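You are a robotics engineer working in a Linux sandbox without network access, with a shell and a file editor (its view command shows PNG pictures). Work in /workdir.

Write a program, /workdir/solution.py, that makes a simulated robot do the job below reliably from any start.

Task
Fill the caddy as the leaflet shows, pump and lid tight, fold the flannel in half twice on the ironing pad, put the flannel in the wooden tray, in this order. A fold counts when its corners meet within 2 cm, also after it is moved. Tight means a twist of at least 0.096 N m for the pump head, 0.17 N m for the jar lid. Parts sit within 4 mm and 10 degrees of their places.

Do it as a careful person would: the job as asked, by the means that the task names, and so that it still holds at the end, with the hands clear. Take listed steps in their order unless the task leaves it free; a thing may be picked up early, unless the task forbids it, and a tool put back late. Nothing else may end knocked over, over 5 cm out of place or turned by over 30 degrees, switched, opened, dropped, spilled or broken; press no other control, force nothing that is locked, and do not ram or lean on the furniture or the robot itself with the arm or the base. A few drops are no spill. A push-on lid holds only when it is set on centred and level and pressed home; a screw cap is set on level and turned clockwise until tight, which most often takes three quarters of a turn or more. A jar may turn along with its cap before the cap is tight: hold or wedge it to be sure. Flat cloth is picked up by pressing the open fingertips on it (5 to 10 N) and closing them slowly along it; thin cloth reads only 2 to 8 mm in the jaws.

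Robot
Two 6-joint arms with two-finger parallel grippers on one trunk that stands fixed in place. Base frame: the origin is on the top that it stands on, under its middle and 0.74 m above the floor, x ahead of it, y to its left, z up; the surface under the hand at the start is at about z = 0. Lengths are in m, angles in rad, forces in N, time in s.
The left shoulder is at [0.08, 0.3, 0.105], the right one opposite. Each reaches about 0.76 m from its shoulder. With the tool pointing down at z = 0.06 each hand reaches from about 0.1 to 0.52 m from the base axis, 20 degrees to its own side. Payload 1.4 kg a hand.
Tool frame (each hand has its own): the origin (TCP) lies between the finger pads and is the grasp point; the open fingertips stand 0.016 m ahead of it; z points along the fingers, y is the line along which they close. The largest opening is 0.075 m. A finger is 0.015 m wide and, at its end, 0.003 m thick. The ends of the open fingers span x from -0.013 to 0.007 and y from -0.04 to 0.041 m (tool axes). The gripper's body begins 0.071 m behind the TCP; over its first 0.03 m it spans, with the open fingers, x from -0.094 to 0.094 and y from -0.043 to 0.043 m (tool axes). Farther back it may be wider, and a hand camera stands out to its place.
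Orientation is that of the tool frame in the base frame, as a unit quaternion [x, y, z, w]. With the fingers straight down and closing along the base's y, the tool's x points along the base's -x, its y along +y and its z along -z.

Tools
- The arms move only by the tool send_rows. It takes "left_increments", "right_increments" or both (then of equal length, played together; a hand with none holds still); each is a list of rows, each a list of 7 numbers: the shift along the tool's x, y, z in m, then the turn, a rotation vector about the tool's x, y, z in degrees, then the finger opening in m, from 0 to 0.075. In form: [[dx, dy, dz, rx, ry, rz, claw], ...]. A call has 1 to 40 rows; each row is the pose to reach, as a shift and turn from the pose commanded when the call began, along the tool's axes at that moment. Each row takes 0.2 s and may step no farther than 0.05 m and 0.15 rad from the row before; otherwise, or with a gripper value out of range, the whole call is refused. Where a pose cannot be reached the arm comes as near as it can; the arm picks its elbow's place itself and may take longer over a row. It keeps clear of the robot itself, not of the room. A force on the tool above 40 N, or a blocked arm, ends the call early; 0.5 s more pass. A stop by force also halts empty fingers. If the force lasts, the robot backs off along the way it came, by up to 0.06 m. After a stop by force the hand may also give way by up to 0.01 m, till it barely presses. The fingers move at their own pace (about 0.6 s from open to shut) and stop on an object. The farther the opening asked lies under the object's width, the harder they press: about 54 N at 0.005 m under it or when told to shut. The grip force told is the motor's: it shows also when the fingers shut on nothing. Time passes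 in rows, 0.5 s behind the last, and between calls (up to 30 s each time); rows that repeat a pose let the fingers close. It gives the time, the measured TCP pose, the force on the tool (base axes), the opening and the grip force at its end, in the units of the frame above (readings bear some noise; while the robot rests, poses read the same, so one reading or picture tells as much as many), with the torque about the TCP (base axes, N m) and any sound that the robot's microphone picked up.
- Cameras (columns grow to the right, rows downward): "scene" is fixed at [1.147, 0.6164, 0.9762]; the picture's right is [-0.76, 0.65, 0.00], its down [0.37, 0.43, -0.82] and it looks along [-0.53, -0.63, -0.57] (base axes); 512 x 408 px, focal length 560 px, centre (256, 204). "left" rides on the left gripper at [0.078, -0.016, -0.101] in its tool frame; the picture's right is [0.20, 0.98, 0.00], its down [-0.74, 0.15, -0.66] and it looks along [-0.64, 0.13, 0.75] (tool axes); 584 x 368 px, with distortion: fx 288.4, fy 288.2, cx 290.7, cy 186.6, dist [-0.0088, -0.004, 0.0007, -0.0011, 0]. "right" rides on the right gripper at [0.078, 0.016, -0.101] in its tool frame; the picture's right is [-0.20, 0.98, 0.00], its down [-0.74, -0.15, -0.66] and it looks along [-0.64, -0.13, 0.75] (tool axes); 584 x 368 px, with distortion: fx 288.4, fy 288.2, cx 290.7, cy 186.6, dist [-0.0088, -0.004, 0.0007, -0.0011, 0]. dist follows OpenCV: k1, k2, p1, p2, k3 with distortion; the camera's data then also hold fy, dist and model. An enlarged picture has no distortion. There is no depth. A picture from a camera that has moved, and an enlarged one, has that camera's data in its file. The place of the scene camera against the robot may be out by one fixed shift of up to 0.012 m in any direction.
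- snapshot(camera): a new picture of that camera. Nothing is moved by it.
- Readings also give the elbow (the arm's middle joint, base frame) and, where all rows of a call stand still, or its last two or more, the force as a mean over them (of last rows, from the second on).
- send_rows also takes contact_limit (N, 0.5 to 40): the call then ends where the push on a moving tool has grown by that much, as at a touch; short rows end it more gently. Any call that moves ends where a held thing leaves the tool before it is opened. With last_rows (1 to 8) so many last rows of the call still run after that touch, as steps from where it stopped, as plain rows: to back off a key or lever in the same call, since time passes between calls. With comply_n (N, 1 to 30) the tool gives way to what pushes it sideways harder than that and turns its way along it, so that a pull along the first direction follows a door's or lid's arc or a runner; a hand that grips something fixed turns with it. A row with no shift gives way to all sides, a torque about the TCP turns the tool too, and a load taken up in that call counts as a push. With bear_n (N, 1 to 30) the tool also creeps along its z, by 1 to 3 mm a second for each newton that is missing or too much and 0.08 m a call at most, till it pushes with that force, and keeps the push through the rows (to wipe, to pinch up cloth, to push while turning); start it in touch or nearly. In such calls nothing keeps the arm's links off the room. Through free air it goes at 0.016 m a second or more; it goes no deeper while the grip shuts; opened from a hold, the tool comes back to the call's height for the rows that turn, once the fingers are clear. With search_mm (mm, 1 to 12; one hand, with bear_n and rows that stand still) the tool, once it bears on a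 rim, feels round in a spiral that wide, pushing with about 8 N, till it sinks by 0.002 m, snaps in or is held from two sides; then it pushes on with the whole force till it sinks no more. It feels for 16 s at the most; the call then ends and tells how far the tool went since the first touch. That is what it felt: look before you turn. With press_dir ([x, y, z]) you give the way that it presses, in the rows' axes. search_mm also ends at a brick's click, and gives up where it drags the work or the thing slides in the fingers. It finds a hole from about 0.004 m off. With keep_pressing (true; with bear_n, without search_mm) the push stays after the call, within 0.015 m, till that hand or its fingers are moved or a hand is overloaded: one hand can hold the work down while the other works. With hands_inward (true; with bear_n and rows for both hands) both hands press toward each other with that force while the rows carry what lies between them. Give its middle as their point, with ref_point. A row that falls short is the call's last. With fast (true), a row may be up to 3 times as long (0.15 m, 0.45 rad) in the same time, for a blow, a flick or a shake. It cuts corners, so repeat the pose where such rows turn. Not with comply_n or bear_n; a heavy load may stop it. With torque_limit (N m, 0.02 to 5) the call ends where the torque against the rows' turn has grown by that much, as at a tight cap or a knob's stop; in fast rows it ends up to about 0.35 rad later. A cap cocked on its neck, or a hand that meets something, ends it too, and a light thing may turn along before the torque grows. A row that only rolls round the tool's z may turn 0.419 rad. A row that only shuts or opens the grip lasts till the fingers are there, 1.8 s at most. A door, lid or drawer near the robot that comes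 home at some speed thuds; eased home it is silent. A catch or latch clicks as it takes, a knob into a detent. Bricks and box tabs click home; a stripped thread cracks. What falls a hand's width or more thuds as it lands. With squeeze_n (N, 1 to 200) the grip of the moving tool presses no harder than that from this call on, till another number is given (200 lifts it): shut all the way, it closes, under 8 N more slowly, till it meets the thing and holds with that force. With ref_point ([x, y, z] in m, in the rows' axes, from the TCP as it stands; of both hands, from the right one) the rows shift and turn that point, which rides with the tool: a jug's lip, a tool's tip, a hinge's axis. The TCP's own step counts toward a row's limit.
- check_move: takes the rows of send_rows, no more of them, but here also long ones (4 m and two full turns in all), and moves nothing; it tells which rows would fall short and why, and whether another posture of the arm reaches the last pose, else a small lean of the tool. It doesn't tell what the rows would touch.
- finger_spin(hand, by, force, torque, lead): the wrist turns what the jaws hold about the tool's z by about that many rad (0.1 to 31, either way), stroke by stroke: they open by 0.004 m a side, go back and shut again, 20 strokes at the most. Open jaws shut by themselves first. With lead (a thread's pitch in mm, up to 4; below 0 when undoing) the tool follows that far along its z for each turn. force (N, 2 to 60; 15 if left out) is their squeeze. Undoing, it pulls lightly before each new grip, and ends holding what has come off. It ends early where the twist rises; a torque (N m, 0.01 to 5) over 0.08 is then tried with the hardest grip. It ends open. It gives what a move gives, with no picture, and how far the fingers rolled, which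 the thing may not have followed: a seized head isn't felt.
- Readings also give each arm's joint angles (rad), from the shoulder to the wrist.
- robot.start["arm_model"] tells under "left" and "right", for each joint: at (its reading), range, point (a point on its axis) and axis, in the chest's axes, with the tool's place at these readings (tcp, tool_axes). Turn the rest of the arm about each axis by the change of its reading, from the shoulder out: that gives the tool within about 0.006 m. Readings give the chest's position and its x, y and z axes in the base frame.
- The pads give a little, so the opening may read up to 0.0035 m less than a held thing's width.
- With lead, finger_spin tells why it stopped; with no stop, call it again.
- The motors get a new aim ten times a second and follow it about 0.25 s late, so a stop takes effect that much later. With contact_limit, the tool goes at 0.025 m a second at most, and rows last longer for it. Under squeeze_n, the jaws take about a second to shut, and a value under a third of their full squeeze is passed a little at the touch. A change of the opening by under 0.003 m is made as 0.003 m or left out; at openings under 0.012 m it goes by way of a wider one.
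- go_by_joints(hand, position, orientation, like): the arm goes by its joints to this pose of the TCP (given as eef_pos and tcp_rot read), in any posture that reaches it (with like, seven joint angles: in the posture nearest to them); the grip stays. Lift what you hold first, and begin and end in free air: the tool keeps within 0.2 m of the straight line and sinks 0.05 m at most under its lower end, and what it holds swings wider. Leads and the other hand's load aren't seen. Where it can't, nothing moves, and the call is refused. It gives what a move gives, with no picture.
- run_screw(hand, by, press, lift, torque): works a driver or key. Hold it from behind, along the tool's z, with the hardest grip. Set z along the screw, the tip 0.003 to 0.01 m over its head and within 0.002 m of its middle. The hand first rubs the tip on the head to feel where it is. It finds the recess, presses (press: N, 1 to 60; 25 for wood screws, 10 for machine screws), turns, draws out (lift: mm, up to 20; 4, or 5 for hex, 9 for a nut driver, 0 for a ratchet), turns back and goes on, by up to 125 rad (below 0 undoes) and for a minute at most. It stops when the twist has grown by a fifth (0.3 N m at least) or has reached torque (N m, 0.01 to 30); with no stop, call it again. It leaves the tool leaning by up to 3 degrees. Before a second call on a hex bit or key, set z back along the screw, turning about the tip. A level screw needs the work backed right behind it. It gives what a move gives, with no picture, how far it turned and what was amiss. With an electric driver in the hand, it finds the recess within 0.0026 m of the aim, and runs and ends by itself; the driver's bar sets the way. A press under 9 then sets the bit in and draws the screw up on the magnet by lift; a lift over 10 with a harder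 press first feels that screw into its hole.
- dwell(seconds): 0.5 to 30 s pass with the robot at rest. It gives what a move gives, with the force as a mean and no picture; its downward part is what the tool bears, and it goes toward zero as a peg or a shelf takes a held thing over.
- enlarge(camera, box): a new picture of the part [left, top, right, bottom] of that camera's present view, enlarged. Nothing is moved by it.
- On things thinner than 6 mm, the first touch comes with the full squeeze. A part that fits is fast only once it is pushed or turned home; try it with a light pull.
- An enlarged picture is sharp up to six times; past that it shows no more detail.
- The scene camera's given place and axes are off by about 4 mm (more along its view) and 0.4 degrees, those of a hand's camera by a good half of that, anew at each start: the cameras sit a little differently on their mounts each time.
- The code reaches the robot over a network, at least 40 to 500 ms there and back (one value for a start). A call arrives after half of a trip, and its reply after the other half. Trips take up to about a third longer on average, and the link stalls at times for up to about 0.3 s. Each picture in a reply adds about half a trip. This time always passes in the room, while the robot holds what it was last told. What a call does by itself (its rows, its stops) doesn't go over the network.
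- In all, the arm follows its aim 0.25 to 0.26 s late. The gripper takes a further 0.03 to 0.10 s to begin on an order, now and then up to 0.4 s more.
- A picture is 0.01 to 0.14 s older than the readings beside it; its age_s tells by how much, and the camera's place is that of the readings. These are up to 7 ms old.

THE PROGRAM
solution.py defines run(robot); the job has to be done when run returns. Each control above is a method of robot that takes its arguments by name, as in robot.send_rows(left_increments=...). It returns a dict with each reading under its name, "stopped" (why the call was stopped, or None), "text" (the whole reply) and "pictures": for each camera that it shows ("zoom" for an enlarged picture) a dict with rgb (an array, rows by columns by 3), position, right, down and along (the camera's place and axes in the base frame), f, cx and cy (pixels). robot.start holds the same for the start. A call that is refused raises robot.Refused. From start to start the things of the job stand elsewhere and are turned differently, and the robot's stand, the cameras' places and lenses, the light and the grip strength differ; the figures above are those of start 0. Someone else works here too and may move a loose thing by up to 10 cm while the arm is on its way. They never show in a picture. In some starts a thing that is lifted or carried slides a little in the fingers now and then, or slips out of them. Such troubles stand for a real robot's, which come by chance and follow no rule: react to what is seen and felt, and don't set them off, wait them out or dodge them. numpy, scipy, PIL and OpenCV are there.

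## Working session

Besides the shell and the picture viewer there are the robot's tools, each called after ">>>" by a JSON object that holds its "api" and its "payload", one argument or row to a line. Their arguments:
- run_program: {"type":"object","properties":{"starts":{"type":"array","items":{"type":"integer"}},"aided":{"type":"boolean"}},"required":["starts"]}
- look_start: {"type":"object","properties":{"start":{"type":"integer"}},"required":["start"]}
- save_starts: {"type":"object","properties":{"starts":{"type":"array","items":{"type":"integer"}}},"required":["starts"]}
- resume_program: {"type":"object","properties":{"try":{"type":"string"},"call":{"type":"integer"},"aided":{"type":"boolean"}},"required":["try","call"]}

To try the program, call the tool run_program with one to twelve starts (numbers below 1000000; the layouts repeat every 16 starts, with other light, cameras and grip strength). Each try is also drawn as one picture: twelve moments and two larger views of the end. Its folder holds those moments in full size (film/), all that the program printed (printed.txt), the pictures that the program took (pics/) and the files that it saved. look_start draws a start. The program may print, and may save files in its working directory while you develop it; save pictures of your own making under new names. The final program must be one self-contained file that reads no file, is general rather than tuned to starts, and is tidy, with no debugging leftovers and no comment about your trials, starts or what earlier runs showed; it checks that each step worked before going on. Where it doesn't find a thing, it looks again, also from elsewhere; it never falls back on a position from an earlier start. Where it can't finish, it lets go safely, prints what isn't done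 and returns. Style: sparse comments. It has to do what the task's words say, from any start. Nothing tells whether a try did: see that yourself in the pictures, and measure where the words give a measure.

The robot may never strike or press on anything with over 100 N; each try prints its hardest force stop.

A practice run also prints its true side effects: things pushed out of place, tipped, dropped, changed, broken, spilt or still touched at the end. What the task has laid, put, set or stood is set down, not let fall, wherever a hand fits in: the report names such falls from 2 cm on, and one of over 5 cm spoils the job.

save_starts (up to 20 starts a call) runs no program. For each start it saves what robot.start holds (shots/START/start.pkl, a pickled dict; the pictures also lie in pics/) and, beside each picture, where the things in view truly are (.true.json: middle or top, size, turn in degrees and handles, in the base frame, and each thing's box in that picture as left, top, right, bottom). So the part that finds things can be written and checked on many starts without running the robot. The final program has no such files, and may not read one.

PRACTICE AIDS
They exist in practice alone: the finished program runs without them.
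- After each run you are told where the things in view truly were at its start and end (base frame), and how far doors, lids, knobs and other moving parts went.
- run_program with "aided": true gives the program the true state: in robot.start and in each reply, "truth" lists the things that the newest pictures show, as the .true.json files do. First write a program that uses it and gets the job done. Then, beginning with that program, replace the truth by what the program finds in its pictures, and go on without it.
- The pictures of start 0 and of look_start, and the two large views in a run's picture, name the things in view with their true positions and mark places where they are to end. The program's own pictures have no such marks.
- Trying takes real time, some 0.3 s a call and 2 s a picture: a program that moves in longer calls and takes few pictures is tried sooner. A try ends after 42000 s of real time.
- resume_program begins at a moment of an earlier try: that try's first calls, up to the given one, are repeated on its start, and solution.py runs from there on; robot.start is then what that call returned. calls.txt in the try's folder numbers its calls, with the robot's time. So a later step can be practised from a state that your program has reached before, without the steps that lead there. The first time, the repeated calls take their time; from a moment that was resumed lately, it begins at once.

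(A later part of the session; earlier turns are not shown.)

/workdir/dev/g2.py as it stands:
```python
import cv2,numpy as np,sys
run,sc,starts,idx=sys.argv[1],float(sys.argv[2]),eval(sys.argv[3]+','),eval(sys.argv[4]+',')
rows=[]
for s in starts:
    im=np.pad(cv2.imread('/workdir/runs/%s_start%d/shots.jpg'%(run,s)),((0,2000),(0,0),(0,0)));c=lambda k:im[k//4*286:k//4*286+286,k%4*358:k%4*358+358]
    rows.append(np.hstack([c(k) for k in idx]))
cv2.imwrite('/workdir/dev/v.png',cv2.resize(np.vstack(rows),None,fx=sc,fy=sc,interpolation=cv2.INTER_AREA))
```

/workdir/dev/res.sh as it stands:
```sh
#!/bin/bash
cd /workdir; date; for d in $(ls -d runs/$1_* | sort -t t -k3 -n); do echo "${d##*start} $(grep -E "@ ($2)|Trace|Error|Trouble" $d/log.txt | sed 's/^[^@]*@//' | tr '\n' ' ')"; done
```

>>> {"api": "run_program", "payload": {
  "starts": [0,1,2,3,4,5,6,7,8,9,10,11],
  "aided": true
}}

```text
start 0: the program ran to its end; ended at 162 s after 83 calls; force stops 0; side effects: none; picture: runs/020_start0/film.png
truly, at the start (base frame, m): dispenser bottle middle [0.331, -0.718, 0.049], turned 115.0 degrees; hand cream jar middle [0.336, -0.536, 0.021], turned 95.0 degrees; tealight holder middle [0.423, -0.653, 0.017], turned 89.0 degrees; red tealight middle [0.422, -0.572, 0.008], turned 62.0 degrees; amber glass shade middle [0.423, -0.491, 0.028], turned 89.0 degrees; soap dish middle [0.496, -0.669, 0.008], turned -173.0 degrees; slatted soap rest middle [0.335, -0.472, 0.008], turned 90.0 degrees; honey soap middle [0.495, -0.511, 0.011], turned 171.0 degrees; pump head middle [0.351, -0.62, 0.051], turned 95.0 degrees; jar lid middle [0.415, -0.771, 0.007], turned 91.0 degrees; flannel middle [0.324, -0.249, 0.025], its own corners [[0.48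, -0.384, 0.026], [0.459, -0.103, 0.027], [0.176, -0.119, 0.025], [0.197, -0.4, 0.025]], 100% lying open; ironing pad top [0.325, -0.25, 0.022], turned 92.0 degrees; wooden tray top [0.231, 0.061, 0.005], turned 82.0 degrees; bamboo caddy middle [0.23, -0.615, 0.009], turned 90.0 degrees; caddy leaflet middle [0.059, -0.654, 0.133], turned 90.0 degrees; pump block middle [0.344, -0.621, 0.027], turned 95.0 degrees
truly, at the end (base frame, m): dispenser bottle middle [0.331, -0.718, 0.049], turned 115.0 degrees; hand cream jar middle [0.336, -0.536, 0.021], turned 95.0 degrees; tealight holder middle [0.423, -0.653, 0.017], turned 89.0 degrees; red tealight middle [0.422, -0.572, 0.008], turned 62.0 degrees; amber glass shade middle [0.423, -0.491, 0.028], turned 89.0 degrees; soap dish middle [0.496, -0.669, 0.008], turned -173.0 degrees; slatted soap rest middle [0.335, -0.472, 0.008], turned 90.0 degrees; honey soap middle [0.495, -0.511, 0.011], turned 171.0 degrees; pump head middle [0.351, -0.62, 0.051], turned 95.0 degrees; jar lid middle [0.415, -0.771, 0.007], turned 91.0 degrees; flannel middle [0.37, -0.298, 0.041], its own corners [[0.426, -0.34, 0.033], [0.458, -0.364, 0.054], [0.448, -0.34, 0.025], [0.423, -0.331, 0.047]], 26% lying open; ironing pad top [0.325, -0.25, 0.022], turned 92.0 degrees; wooden tray top [0.231, 0.061, 0.005], turned 82.0 degrees; ironing pad middle [0.325, -0.25, 0.011], turned 92.0 degrees; wooden tray middle [0.231, 0.061, 0.015], turned 82.0 degrees; pump block middle [0.344, -0.621, 0.027], turned 95.0 degrees

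start 1: the program ran to its end; ended at 152 s after 81 calls; force stops 0; side effects: none; picture: runs/020_start1/film.png
truly, at the start (base frame, m): dispenser bottle middle [0.283, -0.778, 0.049], turned 113.0 degrees; hand cream jar middle [0.275, -0.604, 0.021], turned 82.0 degrees; tealight holder middle [0.37, -0.695, 0.017], turned 90.0 degrees; red tealight middle [0.434, -0.636, 0.008], turned 73.0 degrees; amber glass shade middle [0.367, -0.556, 0.028], turned 75.0 degrees; soap dish middle [0.455, -0.785, 0.008], turned 179.0 degrees; slatted soap rest middle [0.285, -0.522, 0.008], turned 90.0 degrees; honey soap middle [0.448, -0.557, 0.011], turned -158.0 degrees; pump head middle [0.301, -0.697, 0.051], turned 98.0 degrees; jar lid middle [0.382, -0.774, 0.007], turned 91.0 degrees; flannel middle [0.297, -0.3, 0.025], its own corners [[0.462, -0.425, 0.026], [0.424, -0.146, 0.027], [0.142, -0.18, 0.025], [0.181, -0.459, 0.025]], 100% lying open; ironing pad top [0.299, -0.301, 0.022], turned 95.0 degrees; wooden tray top [0.23, 0.028, 0.005], turned 89.0 degrees; bamboo caddy middle [0.18, -0.665, 0.009], turned 90.0 degrees; caddy leaflet middle [-0.06, -0.607, 0.133], turned 81.0 degrees; pump block middle [0.295, -0.698, 0.027], turned 98.0 degrees
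truly, at the end (base frame, m): dispenser bottle middle [0.283, -0.778, 0.049], turned 113.0 degrees; hand cream jar middle [0.275, -0.604, 0.021], turned 82.0 degrees; tealight holder middle [0.37, -0.695, 0.017], turned 90.0 degrees; red tealight middle [0.434, -0.636, 0.008], turned 73.0 degrees; amber glass shade middle [0.367, -0.556, 0.028], turned 75.0 degrees; soap dish middle [0.455, -0.785, 0.008], turned 179.0 degrees; slatted soap rest middle [0.285, -0.522, 0.008], turned 90.0 degrees; honey soap middle [0.448, -0.557, 0.011], turned -158.0 degrees; pump head middle [0.301, -0.697, 0.051], turned 98.0 degrees; jar lid middle [0.382, -0.774, 0.007], turned 91.0 degrees; flannel middle [0.279, -0.419, 0.041], its own corners [[0.259, -0.428, 0.025], [0.304, -0.356, 0.026], [0.279, -0.497, 0.045], [0.248, -0.461, 0.026]], 30% lying open; ironing pad top [0.299, -0.301, 0.022], turned 95.0 degrees; wooden tray top [0.23, 0.028, 0.005], turned 89.0 degrees; ironing pad middle [0.299, -0.301, 0.011], turned 95.0 degrees; pump block middle [0.295, -0.698, 0.027], turned 98.0 degrees; bamboo caddy middle [0.18, -0.665, 0.009], turned 90.0 degrees

start 2: the program ran to its end; ended at 160 s after 82 calls; force stops 0; side effects: none; picture: runs/020_start2/film.png
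truly, at the start (base frame, m): dispenser bottle middle [0.325, -0.729, 0.049], turned 102.0 degrees; hand cream jar middle [0.349, -0.558, 0.021], turned 85.0 degrees; tealight holder middle [0.42, -0.645, 0.017], turned 90.0 degrees; red tealight middle [0.42, -0.585, 0.008], turned 90.0 degrees; amber glass shade middle [0.433, -0.519, 0.028], turned 72.0 degrees; soap dish middle [0.504, -0.678, 0.008], turned 171.0 degrees; slatted soap rest middle [0.344, -0.487, 0.008], turned 85.0 degrees; honey soap middle [0.51, -0.549, 0.011], turned -178.0 degrees; pump head middle [0.345, -0.637, 0.051], turned 105.0 degrees; jar lid middle [0.416, -0.758, 0.007], turned 69.0 degrees; flannel middle [0.319, -0.263, 0.025], its own corners [[0.473, -0.4, 0.026], [0.458, -0.119, 0.027], [0.174, -0.13, 0.025], [0.19, -0.411, 0.025]], 100% lying open; ironing pad top [0.321, -0.264, 0.022], turned 91.0 degrees; wooden tray top [0.23, 0.053, 0.005], turned 79.0 degrees; bamboo caddy middle [0.23, -0.615, 0.009], turned 90.0 degrees; pump block middle [0.339, -0.638, 0.027], turned 105.0 degrees; caddy leaflet middle [-0.012, -0.643, 0.133], turned 91.0 degrees
truly, at the end (base frame, m): dispenser bottle middle [0.325, -0.729, 0.049], turned 102.0 degrees; hand cream jar middle [0.349, -0.558, 0.021], turned 85.0 degrees; tealight holder middle [0.42, -0.645, 0.017], turned 90.0 degrees; red tealight middle [0.42, -0.585, 0.008], turned 90.0 degrees; amber glass shade middle [0.433, -0.519, 0.028], turned 72.0 degrees; soap dish middle [0.504, -0.678, 0.008], turned 171.0 degrees; slatted soap rest middle [0.344, -0.487, 0.008], turned 85.0 degrees; honey soap middle [0.51, -0.549, 0.011], turned -178.0 degrees; pump head middle [0.345, -0.637, 0.051], turned 105.0 degrees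; jar lid middle [0.416, -0.758, 0.007], turned 69.0 degrees; flannel middle [0.374, -0.323, 0.041], its own corners [[0.431, -0.379, 0.027], [0.431, -0.386, 0.046], [0.436, -0.401, 0.025], [0.435, -0.372, 0.027]], 25% lying open; ironing pad top [0.321, -0.264, 0.022], turned 91.0 degrees; wooden tray top [0.23, 0.053, 0.005], turned 79.0 degrees; ironing pad middle [0.321, -0.264, 0.011], turned 91.0 degrees; wooden tray middle [0.23, 0.053, 0.015], turned 79.0 degrees; pump block middle [0.339, -0.638, 0.027], turned 105.0 degrees

start 3: the program ran to its end; ended at 139 s after 80 calls; force stops 0; side effects: none; picture: runs/020_start3/film.png
truly, at the start (base frame, m): dispenser bottle middle [0.351, -0.719, 0.049], turned 86.0 degrees; hand cream jar middle [0.326, -0.539, 0.021], turned 94.0 degrees; tealight holder middle [0.42, -0.645, 0.017], turned 90.0 degrees; red tealight middle [0.42, -0.585, 0.008], turned 90.0 degrees; amber glass shade middle [0.429, -0.517, 0.028], turned 86.0 degrees; soap dish middle [0.497, -0.669, 0.008], turned 178.0 degrees; slatted soap rest middle [0.345, -0.467, 0.008], turned 88.0 degrees; honey soap middle [0.505, -0.552, 0.011], turned 168.0 degrees; pump head middle [0.342, -0.618, 0.051], turned 81.0 degrees; jar lid middle [0.448, -0.753, 0.007], turned 89.0 degrees; flannel middle [0.293, -0.262, 0.025], its own corners [[0.444, -0.402, 0.026], [0.434, -0.121, 0.027], [0.15, -0.127, 0.025], [0.16, -0.408, 0.025]], 100% lying open; ironing pad top [0.294, -0.263, 0.022], turned 90.0 degrees; wooden tray top [0.255, 0.064, 0.005], turned 81.0 degrees; bamboo caddy middle [0.23, -0.615, 0.009], turned 90.0 degrees; pump block middle [0.336, -0.617, 0.027], turned 81.0 degrees; caddy leaflet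 middle [-0.015, -0.64, 0.133], turned 81.0 degrees
truly, at the end (base frame, m): dispenser bottle middle [0.351, -0.719, 0.049], turned 86.0 degrees; hand cream jar middle [0.326, -0.539, 0.021], turned 94.0 degrees; tealight holder middle [0.42, -0.645, 0.017], turned 90.0 degrees; red tealight middle [0.42, -0.585, 0.008], turned 90.0 degrees; amber glass shade middle [0.429, -0.517, 0.028], turned 86.0 degrees; soap dish middle [0.497, -0.669, 0.008], turned 178.0 degrees; slatted soap rest middle [0.345, -0.467, 0.008], turned 88.0 degrees; honey soap middle [0.505, -0.552, 0.011], turned 168.0 degrees; pump head middle [0.342, -0.618, 0.051], turned 81.0 degrees; jar lid middle [0.448, -0.753, 0.007], turned 89.0 degrees; flannel middle [0.377, -0.346, 0.04], its own corners [[0.436, -0.397, 0.025], [0.45, -0.384, 0.061], [0.46, -0.41, 0.025], [0.455, -0.382, 0.033]], 27% lying open; ironing pad top [0.294, -0.263, 0.022], turned 90.0 degrees; wooden tray top [0.255, 0.064, 0.005], turned 81.0 degrees; ironing pad middle [0.294, -0.263, 0.011], turned 90.0 degrees; pump block middle [0.336, -0.617, 0.027], turned 81.0 degrees; wooden tray middle [0.255, 0.064, 0.015], turned 81.0 degrees

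start 4: the program ran to its end; ended at 168 s after 83 calls; force stops 0; side effects: none; picture: runs/020_start4/film.png
truly, at the start (base frame, m): dispenser bottle middle [0.33, -0.739, 0.049], turned 98.0 degrees; hand cream jar middle [0.321, -0.55, 0.021], turned 84.0 degrees; tealight holder middle [0.414, -0.646, 0.017], turned 94.0 degrees; red tealight middle [0.411, -0.562, 0.008], turned 96.0 degrees; amber glass shade middle [0.42, -0.48, 0.028], turned 79.0 degrees; soap dish middle [0.501, -0.695, 0.008], turned 161.0 degrees; slatted soap rest middle [0.335, -0.472, 0.008], turned 90.0 degrees; honey soap middle [0.505, -0.492, 0.011], turned -162.0 degrees; pump head middle [0.339, -0.631, 0.051], turned 87.0 degrees; jar lid middle [0.413, -0.769, 0.007], turned 82.0 degrees; flannel middle [0.31, -0.254, 0.025], its own corners [[0.457, -0.399, 0.026], [0.455, -0.118, 0.027], [0.172, -0.114, 0.025], [0.173, -0.396, 0.025]], 100% lying open; ironing pad top [0.311, -0.255, 0.022], turned 88.0 degrees; wooden tray top [0.363, 0.072, 0.005], turned 78.0 degrees; bamboo caddy middle [0.23, -0.615, 0.009], turned 90.0 degrees; caddy leaflet middle [0.022, -0.671, 0.133], turned 99.0 degrees; pump block middle [0.333, -0.63, 0.027], turned 87.0 degrees
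truly, at the end (base frame, m): dispenser bottle middle [0.33, -0.739, 0.049], turned 98.0 degrees; hand cream jar middle [0.321, -0.55, 0.021], turned 84.0 degrees; tealight holder middle [0.414, -0.646, 0.017], turned 94.0 degrees; red tealight middle [0.411, -0.562, 0.008], turned 96.0 degrees; amber glass shade middle [0.42, -0.48, 0.028], turned 79.0 degrees; soap dish middle [0.501, -0.695, 0.008], turned 161.0 degrees; slatted soap rest middle [0.335, -0.472, 0.008], turned 90.0 degrees; honey soap middle [0.505, -0.492, 0.011], turned -162.0 degrees; pump head middle [0.339, -0.631, 0.051], turned 87.0 degrees; jar lid middle [0.413, -0.769, 0.007], turned 82.0 degrees; flannel middle [0.368, -0.302, 0.045], its own corners [[0.414, -0.378, 0.026], [0.395, -0.368, 0.069], [0.423, -0.39, 0.046], [0.406, -0.388, 0.036]], 23% lying open; ironing pad top [0.311, -0.255, 0.022], turned 88.0 degrees; wooden tray top [0.363, 0.072, 0.005], turned 78.0 degrees; ironing pad middle [0.311, -0.255, 0.011], turned 88.0 degrees; wooden tray middle [0.363, 0.072, 0.015], turned 78.0 degrees; pump block middle [0.333, -0.63, 0.027], turned 87.0 degrees

start 5: the program ran to its end; ended at 165 s after 83 calls; force stops 0; side effects: none; picture: runs/020_start5/film.png
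truly, at the start (base frame, m): dispenser bottle middle [0.344, -0.704, 0.049], turned 110.0 degrees; hand cream jar middle [0.33, -0.542, 0.021], turned 86.0 degrees; tealight holder middle [0.422, -0.648, 0.017], turned 89.0 degrees; red tealight middle [0.437, -0.567, 0.008], turned 52.0 degrees; amber glass shade middle [0.429, -0.47, 0.028], turned 73.0 degrees; soap dish middle [0.502, -0.695, 0.008], turned -170.0 degrees; slatted soap rest middle [0.338, -0.457, 0.008], turned 84.0 degrees; honey soap middle [0.513, -0.497, 0.011], turned 167.0 degrees; pump head middle [0.348, -0.619, 0.051], turned 93.0 degrees; jar lid middle [0.423, -0.746, 0.007], turned 97.0 degrees; flannel middle [0.309, -0.246, 0.025], its own corners [[0.465, -0.381, 0.026], [0.446, -0.101, 0.027], [0.162, -0.115, 0.025], [0.181, -0.396, 0.025]], 100% lying open; ironing pad top [0.31, -0.247, 0.022], turned 91.0 degrees; wooden tray top [0.295, 0.084, 0.005], turned 77.0 degrees; bamboo caddy middle [0.23, -0.615, 0.009], turned 90.0 degrees; pump block middle [0.342, -0.619, 0.027], turned 93.0 degrees; caddy leaflet middle [0.002, -0.656, 0.133], turned 100.0 degrees
truly, at the end (base frame, m): dispenser bottle middle [0.344, -0.704, 0.049], turned 110.0 degrees; hand cream jar middle [0.33, -0.542, 0.021], turned 86.0 degrees; tealight holder middle [0.422, -0.648, 0.017], turned 89.0 degrees; red tealight middle [0.437, -0.567, 0.008], turned 52.0 degrees; amber glass shade middle [0.429, -0.47, 0.028], turned 73.0 degrees; soap dish middle [0.502, -0.695, 0.008], turned -170.0 degrees; slatted soap rest middle [0.338, -0.457, 0.008], turned 84.0 degrees; honey soap middle [0.513, -0.497, 0.011], turned 167.0 degrees; pump head middle [0.348, -0.619, 0.051], turned 93.0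 degrees; jar lid middle [0.423, -0.746, 0.007], turned 97.0 degrees; flannel middle [0.43, -0.322, 0.04], its own corners [[0.479, -0.344, 0.024], [0.414, -0.237, 0.058], [0.493, -0.421, 0.003], [0.42, -0.244, 0.025]], 25% lying open; ironing pad top [0.31, -0.247, 0.022], turned 91.0 degrees; ironing pad middle [0.31, -0.247, 0.011], turned 91.0 degrees; wooden tray middle [0.295, 0.084, 0.015], turned 77.0 degrees; pump block middle [0.342, -0.619, 0.027], turned 93.0 degrees; bamboo caddy middle [0.23, -0.615, 0.009], turned 90.0 degrees

start 6: the program ran to its end; ended at 143 s after 83 calls; force stops 0; side effects: none; picture: runs/020_start6/film.png
truly, at the start (base frame, m): dispenser bottle middle [0.325, -0.703, 0.049], turned 98.0 degrees; hand cream jar middle [0.335, -0.545, 0.021], turned 90.0 degrees; tealight holder middle [0.416, -0.648, 0.017], turned 94.0 degrees; red tealight middle [0.46, -0.57, 0.008], turned 87.0 degrees; amber glass shade middle [0.431, -0.503, 0.028], turned 94.0 degrees; soap dish middle [0.505, -0.705, 0.008], turned -176.0 degrees; slatted soap rest middle [0.351, -0.48, 0.008], turned 89.0 degrees; honey soap middle [0.505, -0.487, 0.011], turned -163.0 degrees; pump head middle [0.327, -0.621, 0.051], turned 89.0 degrees; jar lid middle [0.415, -0.758, 0.007], turned 102.0 degrees; flannel middle [0.305, -0.259, 0.025], its own corners [[0.457, -0.4, 0.026], [0.447, -0.119, 0.027], [0.163, -0.124, 0.025], [0.173, -0.405, 0.025]], 100% lying open; ironing pad top [0.307, -0.261, 0.022], turned 90.0 degrees; wooden tray top [0.304, 0.09, 0.005], turned 118.0 degrees; bamboo caddy middle [0.23, -0.615, 0.009], turned 90.0 degrees; pump block middle [0.321, -0.621, 0.027], turned 89.0 degrees; caddy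 leaflet middle [0.065, -0.688, 0.133], turned 89.0 degrees
truly, at the end (base frame, m): dispenser bottle middle [0.325, -0.703, 0.049], turned 98.0 degrees; hand cream jar middle [0.335, -0.545, 0.021], turned 90.0 degrees; tealight holder middle [0.416, -0.648, 0.017], turned 94.0 degrees; red tealight middle [0.46, -0.57, 0.008], turned 87.0 degrees; amber glass shade middle [0.431, -0.503, 0.028], turned 94.0 degrees; soap dish middle [0.505, -0.705, 0.008], turned -176.0 degrees; slatted soap rest middle [0.351, -0.48, 0.008], turned 89.0 degrees; honey soap middle [0.505, -0.487, 0.011], turned -163.0 degrees; pump head middle [0.327, -0.621, 0.051], turned 89.0 degrees; jar lid middle [0.415, -0.758, 0.007], turned 102.0 degrees; flannel middle [0.356, -0.336, 0.04], its own corners [[0.425, -0.382, 0.029], [0.432, -0.4, 0.036], [0.418, -0.41, 0.032], [0.415, -0.39, 0.037]], 26% lying open; ironing pad top [0.307, -0.261, 0.022], turned 90.0 degrees; wooden tray top [0.304, 0.09, 0.005], turned 118.0 degrees; ironing pad middle [0.307, -0.261, 0.011], turned 90.0 degrees; wooden tray middle [0.304, 0.09, 0.015], turned 118.0 degrees; pump block middle [0.321, -0.621, 0.027], turned 89.0 degrees

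start 7: the program ran to its end; ended at 141 s after 81 calls; force stops 0; side effects: none; picture: runs/020_start7/film.png
truly, at the start (base frame, m): dispenser bottle middle [0.333, -0.716, 0.049], turned 86.0 degrees; hand cream jar middle [0.352, -0.552, 0.021], turned 91.0 degrees; tealight holder middle [0.409, -0.647, 0.017], turned 85.0 degrees; red tealight middle [0.414, -0.581, 0.008], turned 95.0 degrees; amber glass shade middle [0.431, -0.51, 0.028], turned 100.0 degrees; soap dish middle [0.496, -0.726, 0.008], turned 179.0 degrees; slatted soap rest middle [0.351, -0.488, 0.008], turned 92.0 degrees; honey soap middle [0.514, -0.53, 0.011], turned 173.0 degrees; pump head middle [0.327, -0.627, 0.051], turned 90.0 degrees; jar lid middle [0.41, -0.717, 0.007], turned 90.0 degrees; flannel middle [0.294, -0.261, 0.025], its own corners [[0.449, -0.398, 0.026], [0.432, -0.117, 0.027], [0.149, -0.129, 0.025], [0.165, -0.41, 0.025]], 100% lying open; ironing pad top [0.295, -0.262, 0.022], turned 91.0 degrees; wooden tray top [0.348, 0.072, 0.005], turned 123.0 degrees; bamboo caddy middle [0.23, -0.615, 0.009], turned 90.0 degrees; pump block middle [0.321, -0.627, 0.027], turned 90.0 degrees; caddy leaflet middle [0.011, -0.652, 0.133], turned 90.0 degrees
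truly, at the end (base frame, m): dispenser bottle middle [0.333, -0.716, 0.049], turned 86.0 degrees; hand cream jar middle [0.352, -0.552, 0.021], turned 91.0 degrees; tealight holder middle [0.409, -0.647, 0.017], turned 85.0 degrees; red tealight middle [0.414, -0.581, 0.008], turned 95.0 degrees; amber glass shade middle [0.431, -0.51, 0.028], turned 100.0 degrees; soap dish middle [0.496, -0.726, 0.008], turned 179.0 degrees; slatted soap rest middle [0.351, -0.488, 0.008], turned 92.0 degrees; honey soap middle [0.514, -0.53, 0.011], turned 173.0 degrees; pump head middle [0.327, -0.627, 0.051], turned 90.0 degrees; jar lid middle [0.41, -0.717, 0.007], turned 90.0 degrees; flannel middle [0.363, -0.316, 0.04], its own corners [[0.427, -0.301, 0.025], [0.442, -0.329, 0.073], [0.446, -0.413, 0.049], [0.425, -0.291, 0.031]], 28% lying open; ironing pad top [0.295, -0.262, 0.022], turned 91.0 degrees; wooden tray top [0.348, 0.072, 0.005], turned 123.0 degrees; ironing pad middle [0.295, -0.262, 0.011], turned 91.0 degrees; wooden tray middle [0.348, 0.072, 0.015], turned 123.0 degrees; pump block middle [0.321, -0.627, 0.027], turned 90.0 degrees

start 8: the program ran to its end; ended at 143 s after 81 calls; force stops 0; side effects: none; picture: runs/020_start8/film.png
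truly, at the start (base frame, m): dispenser bottle middle [0.334, -0.735, 0.049], turned 72.0 degrees; hand cream jar middle [0.324, -0.549, 0.021], turned 89.0 degrees; tealight holder middle [0.42, -0.645, 0.017], turned 90.0 degrees; red tealight middle [0.389, -0.557, 0.008], turned 92.0 degrees; amber glass shade middle [0.503, -0.478, 0.028], turned 102.0 degrees; soap dish middle [0.5, -0.672, 0.008], turned -174.0 degrees; slatted soap rest middle [0.368, -0.467, 0.008], turned 83.0 degrees; honey soap middle [0.499, -0.572, 0.011], turned 177.0 degrees; pump head middle [0.338, -0.639, 0.051], turned 97.0 degrees; jar lid middle [0.447, -0.761, 0.007], turned 76.0 degrees; flannel middle [0.331, -0.259, 0.025], its own corners [[0.482, -0.399, 0.026], [0.472, -0.118, 0.027], [0.188, -0.123, 0.025], [0.198, -0.405, 0.025]], 100% lying open; ironing pad top [0.332, -0.26, 0.022], turned 90.0 degrees; wooden tray top [0.367, 0.056, 0.005], turned 73.0 degrees; bamboo caddy middle [0.23, -0.615, 0.009], turned 90.0 degrees; caddy leaflet middle [0.011, -0.67, 0.133], turned 95.0 degrees; pump block middle [0.332, -0.639, 0.027], turned 97.0 degrees
truly, at the end (base frame, m): dispenser bottle middle [0.334, -0.735, 0.049], turned 72.0 degrees; hand cream jar middle [0.324, -0.549, 0.021], turned 89.0 degrees; tealight holder middle [0.42, -0.645, 0.017], turned 90.0 degrees; red tealight middle [0.389, -0.557, 0.008], turned 92.0 degrees; amber glass shade middle [0.503, -0.478, 0.028], turned 102.0 degrees; soap dish middle [0.5, -0.672, 0.008], turned -174.0 degrees; slatted soap rest middle [0.368, -0.467, 0.008], turned 83.0 degrees; honey soap middle [0.499, -0.572, 0.011], turned 177.0 degrees; pump head middle [0.338, -0.639, 0.051], turned 97.0 degrees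; jar lid middle [0.447, -0.761, 0.007], turned 76.0 degrees; flannel middle [0.407, -0.29, 0.046], its own corners [[0.469, -0.341, 0.025], [0.47, -0.321, 0.094], [0.476, -0.379, 0.036], [0.47, -0.348, 0.031]], 22% lying open; ironing pad top [0.332, -0.26, 0.022], turned 90.0 degrees; wooden tray top [0.367, 0.056, 0.005], turned 73.0 degrees; ironing pad middle [0.332, -0.26, 0.011], turned 90.0 degrees; wooden tray middle [0.367, 0.056, 0.015], turned 73.0 degrees; pump block middle [0.332, -0.639, 0.027], turned 97.0 degrees

start 9: the program ran to its end; ended at 125 s after 76 calls; force stops 0; side effects: none; picture: runs/020_start9/film.png
truly, at the start (base frame, m): dispenser bottle middle [0.281, -0.802, 0.049], turned 83.0 degrees; hand cream jar middle [0.271, -0.609, 0.021], turned 88.0 degrees; tealight holder middle [0.365, -0.698, 0.017], turned 89.0 degrees; red tealight middle [0.369, -0.622, 0.008], turned 78.0 degrees; amber glass shade middle [0.383, -0.537, 0.028], turned 81.0 degrees; soap dish middle [0.45, -0.766, 0.008], turned 173.0 degrees; slatted soap rest middle [0.281, -0.537, 0.008], turned 84.0 degrees; honey soap middle [0.441, -0.649, 0.011], turned 157.0 degrees; pump head middle [0.292, -0.682, 0.051], turned 92.0 degrees; jar lid middle [0.369, -0.805, 0.007], turned 70.0 degrees; flannel middle [0.312, -0.304, 0.025], its own corners [[0.474, -0.432, 0.026], [0.442, -0.153, 0.027], [0.159, -0.181, 0.025], [0.191, -0.46, 0.025]], 100% lying open; ironing pad top [0.313, -0.305, 0.022], turned 94.0 degrees; wooden tray top [0.19, 0.039, 0.005], turned 94.0 degrees; bamboo caddy middle [0.18, -0.665, 0.009], turned 90.0 degrees; caddy leaflet middle [-0.083, -0.624, 0.133], turned 91.0 degrees; pump block middle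 [0.285, -0.682, 0.027], turned 92.0 degrees
truly, at the end (base frame, m): dispenser bottle middle [0.281, -0.802, 0.049], turned 83.0 degrees; hand cream jar middle [0.271, -0.609, 0.021], turned 88.0 degrees; tealight holder middle [0.365, -0.698, 0.017], turned 89.0 degrees; red tealight middle [0.369, -0.622, 0.008], turned 78.0 degrees; amber glass shade middle [0.383, -0.537, 0.028], turned 81.0 degrees; soap dish middle [0.45, -0.766, 0.008], turned 173.0 degrees; slatted soap rest middle [0.281, -0.537, 0.008], turned 84.0 degrees; honey soap middle [0.441, -0.649, 0.011], turned 157.0 degrees; pump head middle [0.292, -0.682, 0.051], turned 92.0 degrees; jar lid middle [0.369, -0.805, 0.007], turned 70.0 degrees; flannel middle [0.324, -0.385, 0.044], its own corners [[0.447, -0.454, 0.039], [0.375, -0.47, 0.034], [0.36, -0.358, 0.093], [0.292, -0.452, 0.044]], 24% lying open; ironing pad top [0.313, -0.305, 0.022], turned 94.0 degrees; wooden tray top [0.19, 0.039, 0.005], turned 94.0 degrees; ironing pad middle [0.313, -0.305, 0.011], turned 94.0 degrees; wooden tray middle [0.19, 0.039, 0.015], turned 94.0 degrees; pump block middle [0.285, -0.682, 0.027], turned 92.0 degrees

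start 10: the program ran to its end; ended at 139 s after 77 calls; force stops 0; side effects: none; picture: runs/020_start10/film.png
truly, at the start (base frame, m): dispenser bottle middle [0.279, -0.804, 0.049], turned 103.0 degrees; hand cream jar middle [0.3, -0.628, 0.021], turned 100.0 degrees; tealight holder middle [0.37, -0.695, 0.017], turned 90.0 degrees; red tealight middle [0.432, -0.601, 0.008], turned 97.0 degrees; amber glass shade middle [0.373, -0.519, 0.028], turned 116.0 degrees; soap dish middle [0.449, -0.786, 0.008], turned -176.0 degrees; slatted soap rest middle [0.285, -0.504, 0.008], turned 93.0 degrees; honey soap middle [0.456, -0.527, 0.011], turned -179.0 degrees; pump head middle [0.29, -0.717, 0.051], turned 106.0 degrees; jar lid middle [0.376, -0.803, 0.007], turned 87.0 degrees; flannel middle [0.322, -0.287, 0.025], its own corners [[0.473, -0.428, 0.026], [0.463, -0.147, 0.027], [0.179, -0.151, 0.025], [0.189, -0.433, 0.025]], 100% lying open; ironing pad top [0.323, -0.288, 0.022], turned 90.0 degrees; wooden tray top [0.339, 0.036, 0.005], turned 94.0 degrees; bamboo caddy middle [0.18, -0.665, 0.009], turned 90.0 degrees; caddy leaflet middle [-0.031, -0.724, 0.133], turned 90.0 degrees; pump block middle [0.284, -0.718, 0.027], turned 106.0 degrees
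truly, at the end (base frame, m): dispenser bottle middle [0.279, -0.804, 0.049], turned 103.0 degrees; hand cream jar middle [0.3, -0.628, 0.021], turned 100.0 degrees; tealight holder middle [0.37, -0.695, 0.017], turned 90.0 degrees; red tealight middle [0.432, -0.601, 0.008], turned 97.0 degrees; amber glass shade middle [0.373, -0.519, 0.028], turned 116.0 degrees; soap dish middle [0.449, -0.786, 0.008], turned -176.0 degrees; slatted soap rest middle [0.285, -0.504, 0.008], turned 93.0 degrees; honey soap middle [0.456, -0.527, 0.011], turned -179.0 degrees; pump head middle [0.29, -0.717, 0.051], turned 106.0 degrees; jar lid middle [0.376, -0.803, 0.007], turned 87.0 degrees; flannel middle [0.381, -0.343, 0.044], its own corners [[0.46, -0.35, 0.025], [0.462, -0.41, 0.054], [0.452, -0.396, 0.034], [0.432, -0.386, 0.025]], 24% lying open; ironing pad top [0.323, -0.288, 0.022], turned 90.0 degrees; wooden tray top [0.339, 0.036, 0.005], turned 94.0 degrees; ironing pad middle [0.323, -0.288, 0.011], turned 90.0 degrees; wooden tray middle [0.339, 0.036, 0.015], turned 94.0 degrees; pump block middle [0.284, -0.718, 0.027], turned 106.0 degrees

start 11: the program ran to its end; ended at 146 s after 80 calls; force stops 0; side effects: none; picture: runs/020_start11/film.png
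truly, at the start (base frame, m): dispenser bottle middle [0.325, -0.72, 0.049], turned 103.0 degrees; hand cream jar middle [0.332, -0.559, 0.021], turned 92.0 degrees; tealight holder middle [0.42, -0.645, 0.017], turned 90.0 degrees; red tealight middle [0.42, -0.585, 0.008], turned 90.0 degrees; amber glass shade middle [0.428, -0.519, 0.028], turned 86.0 degrees; soap dish middle [0.499, -0.674, 0.008], turned 168.0 degrees; slatted soap rest middle [0.342, -0.484, 0.008], turned 73.0 degrees; honey soap middle [0.509, -0.532, 0.011], turned 176.0 degrees; pump head middle [0.33, -0.64, 0.051], turned 94.0 degrees; jar lid middle [0.413, -0.727, 0.007], turned 91.0 degrees; flannel middle [0.331, -0.239, 0.025], its own corners [[0.479, -0.384, 0.026], [0.476, -0.102, 0.027], [0.192, -0.101, 0.025], [0.195, -0.382, 0.025]], 100% lying open; ironing pad top [0.332, -0.241, 0.022], turned 88.0 degrees; wooden tray top [0.266, 0.085, 0.005], turned 79.0 degrees; bamboo caddy middle [0.23, -0.615, 0.009], turned 90.0 degrees; caddy leaflet middle [0.048, -0.641, 0.133], turned 92.0 degrees; pump block middle [0.324, -0.641, 0.027], turned 94.0 degrees
truly, at the end (base frame, m): dispenser bottle middle [0.325, -0.72, 0.049], turned 103.0 degrees; hand cream jar middle [0.332, -0.559, 0.021], turned 92.0 degrees; tealight holder middle [0.42, -0.645, 0.017], turned 90.0 degrees; red tealight middle [0.42, -0.585, 0.008], turned 90.0 degrees; amber glass shade middle [0.428, -0.519, 0.028], turned 86.0 degrees; soap dish middle [0.499, -0.674, 0.008], turned 168.0 degrees; slatted soap rest middle [0.342, -0.484, 0.008], turned 73.0 degrees; honey soap middle [0.509, -0.532, 0.011], turned 176.0 degrees; pump head middle [0.33, -0.64, 0.051], turned 94.0 degrees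; jar lid middle [0.413, -0.727, 0.007], turned 91.0 degrees; flannel middle [0.395, -0.296, 0.046], its own corners [[0.44, -0.36, 0.025], [0.449, -0.351, 0.071], [0.457, -0.381, 0.05], [0.452, -0.361, 0.026]], 22% lying open; ironing pad top [0.332, -0.24, 0.022], turned 88.0 degrees; wooden tray top [0.266, 0.085, 0.005], turned 79.0 degrees; ironing pad middle [0.332, -0.24, 0.011], turned 88.0 degrees; wooden tray middle [0.266, 0.085, 0.015], turned 79.0 degrees; pump block middle [0.324, -0.641, 0.027], turned 94.0 degrees
```

```bash
cd /workdir; dev/res.sh 020 'FOLD|STOP|held|EDGE|CROSS|REGRIP|RELAID|JOGGED'; python dev/g2.py 020 .62 0,1,2,3,4,5 2,4,5,6,7,8,10,11
```

```text
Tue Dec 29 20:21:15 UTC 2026
0  held [29,42] 34  FOLD1 [[-6,8,10],[1,1,7]]  EDGE held [51,-53]  FOLD2 [[-4,11,5],[-10,-48,0],[1,-22,2]] 59  REGRIP z [32,33,32] w 4.0 low moved [[-15,-11,-1],[-14,-11,-4]]  RELAID [[-5,7,5],[-1,-50,0],[17,-28,0]] 57  JOGGED [[-1,9,14],[22,-4,-8],[28,-29,21]] 48 
1  held [26,29] 29  FOLD1 [[-151,-6,20],[-182,-20,3]]  CROSS held [31,-124]  FOLD2 [[-141,-6,23],[-76,23,15],[63,132,-6]] 246  REGRIP z [32,33,31] w 10.9 low moved [[0,2,0],[4,1,2]]  RELAID [[-161,-8,15],[-90,-51,15],[21,99,7]] 211  JOGGED [[-15,-31,1],[10,-71,20],[55,65,1]] 143 
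2  held [29,40] 30  FOLD1 [[-1,1,9],[2,-3,8]]  CROSS held [29,-24]  FOLD2 [[-1,2,6],[-9,-22,34],[-13,-8,29]] 26  REGRIP z [32,32,33] w 4.7 low moved [[-18,-15,-1],[-7,-7,-5]]  RELAID [[6,10,7],[5,-11,33],[-1,4,27]] 21  JOGGED [[4,7,0],[4,-22,-2],[0,-7,19]] 29 
3  held [25,30] 27  FOLD1 [[14,0,5],[17,-5,5]]  EDGE held [55,-54]  FOLD2 [[11,3,6],[5,40,37],[-20,34,42]] 44  REGRIP z [32,36,35] w 7.4 low moved [[-3,-3,0],[-4,-5,2]]  RELAID [[11,0,5],[-4,4,44],[-5,18,30]] 24  JOGGED [[19,15,8],[24,-13,0],[14,13,36]] 28 
4  held [44,29] 37  FOLD1 [[-6,2,6],[20,-8,3]]  CROSS held [45,-10]  FOLD2 [[-7,-1,6],[-19,6,24],[-42,33,36]] 53  REGRIP z [32,33,33] w 9.0 low moved [[0,0,0],[-1,0,0]]  RELAID [[-11,-7,6],[12,-2,15],[-11,27,38]] 38  JOGGED [[-7,-10,10],[10,-12,20],[-19,9,43]] 36 
5  held [25,28] 25  FOLD1 [[-35,-1,29],[-68,-47,38]]  CROSS held [61,-56]  FOLD2 [[23,11,2],[-11,-18,15],[-79,200,9]] 228  REGRIP z [32,36,34] w 13.0 low moved [[0,0,0],[-2,4,16]]  RELAID [[25,7,0],[5,-28,16],[-34,181,54]] 212  JOGGED [[-50,105,1],[7,-78,-21],[-55,112,34]] 200 
6  held [29,42] 29  FOLD1 [[-2,-3,8],[-12,-7,6]]  EDGE held [54,-54]  FOLD2 [[-3,-2,6],[-16,-28,1],[-4,-12,12]] 32  REGRIP z [35,35,35] w 6.5 low moved [[-14,-13,-2],[-8,-11,-1]]  RELAID [[3,5,7],[-2,-18,6],[10,-10,14]] 23  JOGGED [[-10,-8,8],[-8,-28,3],[6,-18,7]] 29 
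7  held [28,38] 28  FOLD1 [[9,0,8],[10,-11,11]]  CROSS held [32,-33]  FOLD2 [[9,1,6],[21,23,41],[12,50,45]] 52  REGRIP z [35,39,38] w 8.2 low moved [[3,2,-1],[2,2,-1]]  RELAID [[9,0,6],[23,-11,29],[25,50,28]] 61  JOGGED [[-1,10,6],[12,-113,24],[13,-30,48]] 124 
8  held [28,45] 32  FOLD1 [[-1,2,11],[3,-6,7]]  CROSS held [44,-42]  FOLD2 [[-4,-5,5],[-5,-23,39],[-7,45,61]] 67  REGRIP z [35,36,35] w 10.3 low moved [[9,12,4],[5,7,14]]  RELAID [[-6,-15,6],[-5,-39,31],[-11,38,67]] 77  JOGGED [[0,-7,6],[4,-38,11],[3,20,70]] 58 
9  held [16,28] 20  FOLD1 [[-165,14,19],[-140,5,26]]  EDGE held [61,-54]  FOLD2 [[-166,9,19],[-59,147,41],[-14,5,10]] 175  REGRIP z [35,35,34] w 4.2 low moved [[-1,0,-1],[1,0,0]]  RELAID [[-169,6,22],[-137,2,44],[-20,-14,7]] 169  JOGGED [[-152,30,5],[-69,110,54],[-74,-3,-5]] 155 
10  held [30,43] 30  FOLD1 [[-10,-13,9],[-10,-17,5]]  CROSS held [57,-45]  FOLD2 [[-10,-20,10],[5,1,8],[10,38,48]] 62  REGRIP z [35,35,37] w 6.3 low moved [[11,15,0],[13,15,-10]]  RELAID [[-21,-38,-1],[-4,-21,-1],[1,-17,14]] 43  JOGGED [[-30,-34,0],[-11,-45,9],[-2,-60,29]] 60 
11  held [26,27] 25  FOLD1 [[8,-2,11],[5,-11,8]]  CROSS held [44,-22]  FOLD2 [[8,-3,7],[-10,-31,32],[-11,7,39]] 38  REGRIP z [35,35,33] w 6.5 low moved [[-4,-2,0],[-3,-2,-1]]  RELAID [[7,-4,7],[14,-17,25],[0,13,45]] 33  JOGGED [[12,-1,1],[18,-20,25],[9,9,46]] 31 
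```

```bash
cd /workdir; ls -la dev/v.png; ls runs | tail -3
```

```text
-rw-r--r-- 1 agent agent 3261950 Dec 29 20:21 dev/v.png
020_start7
020_start8
020_start9
```

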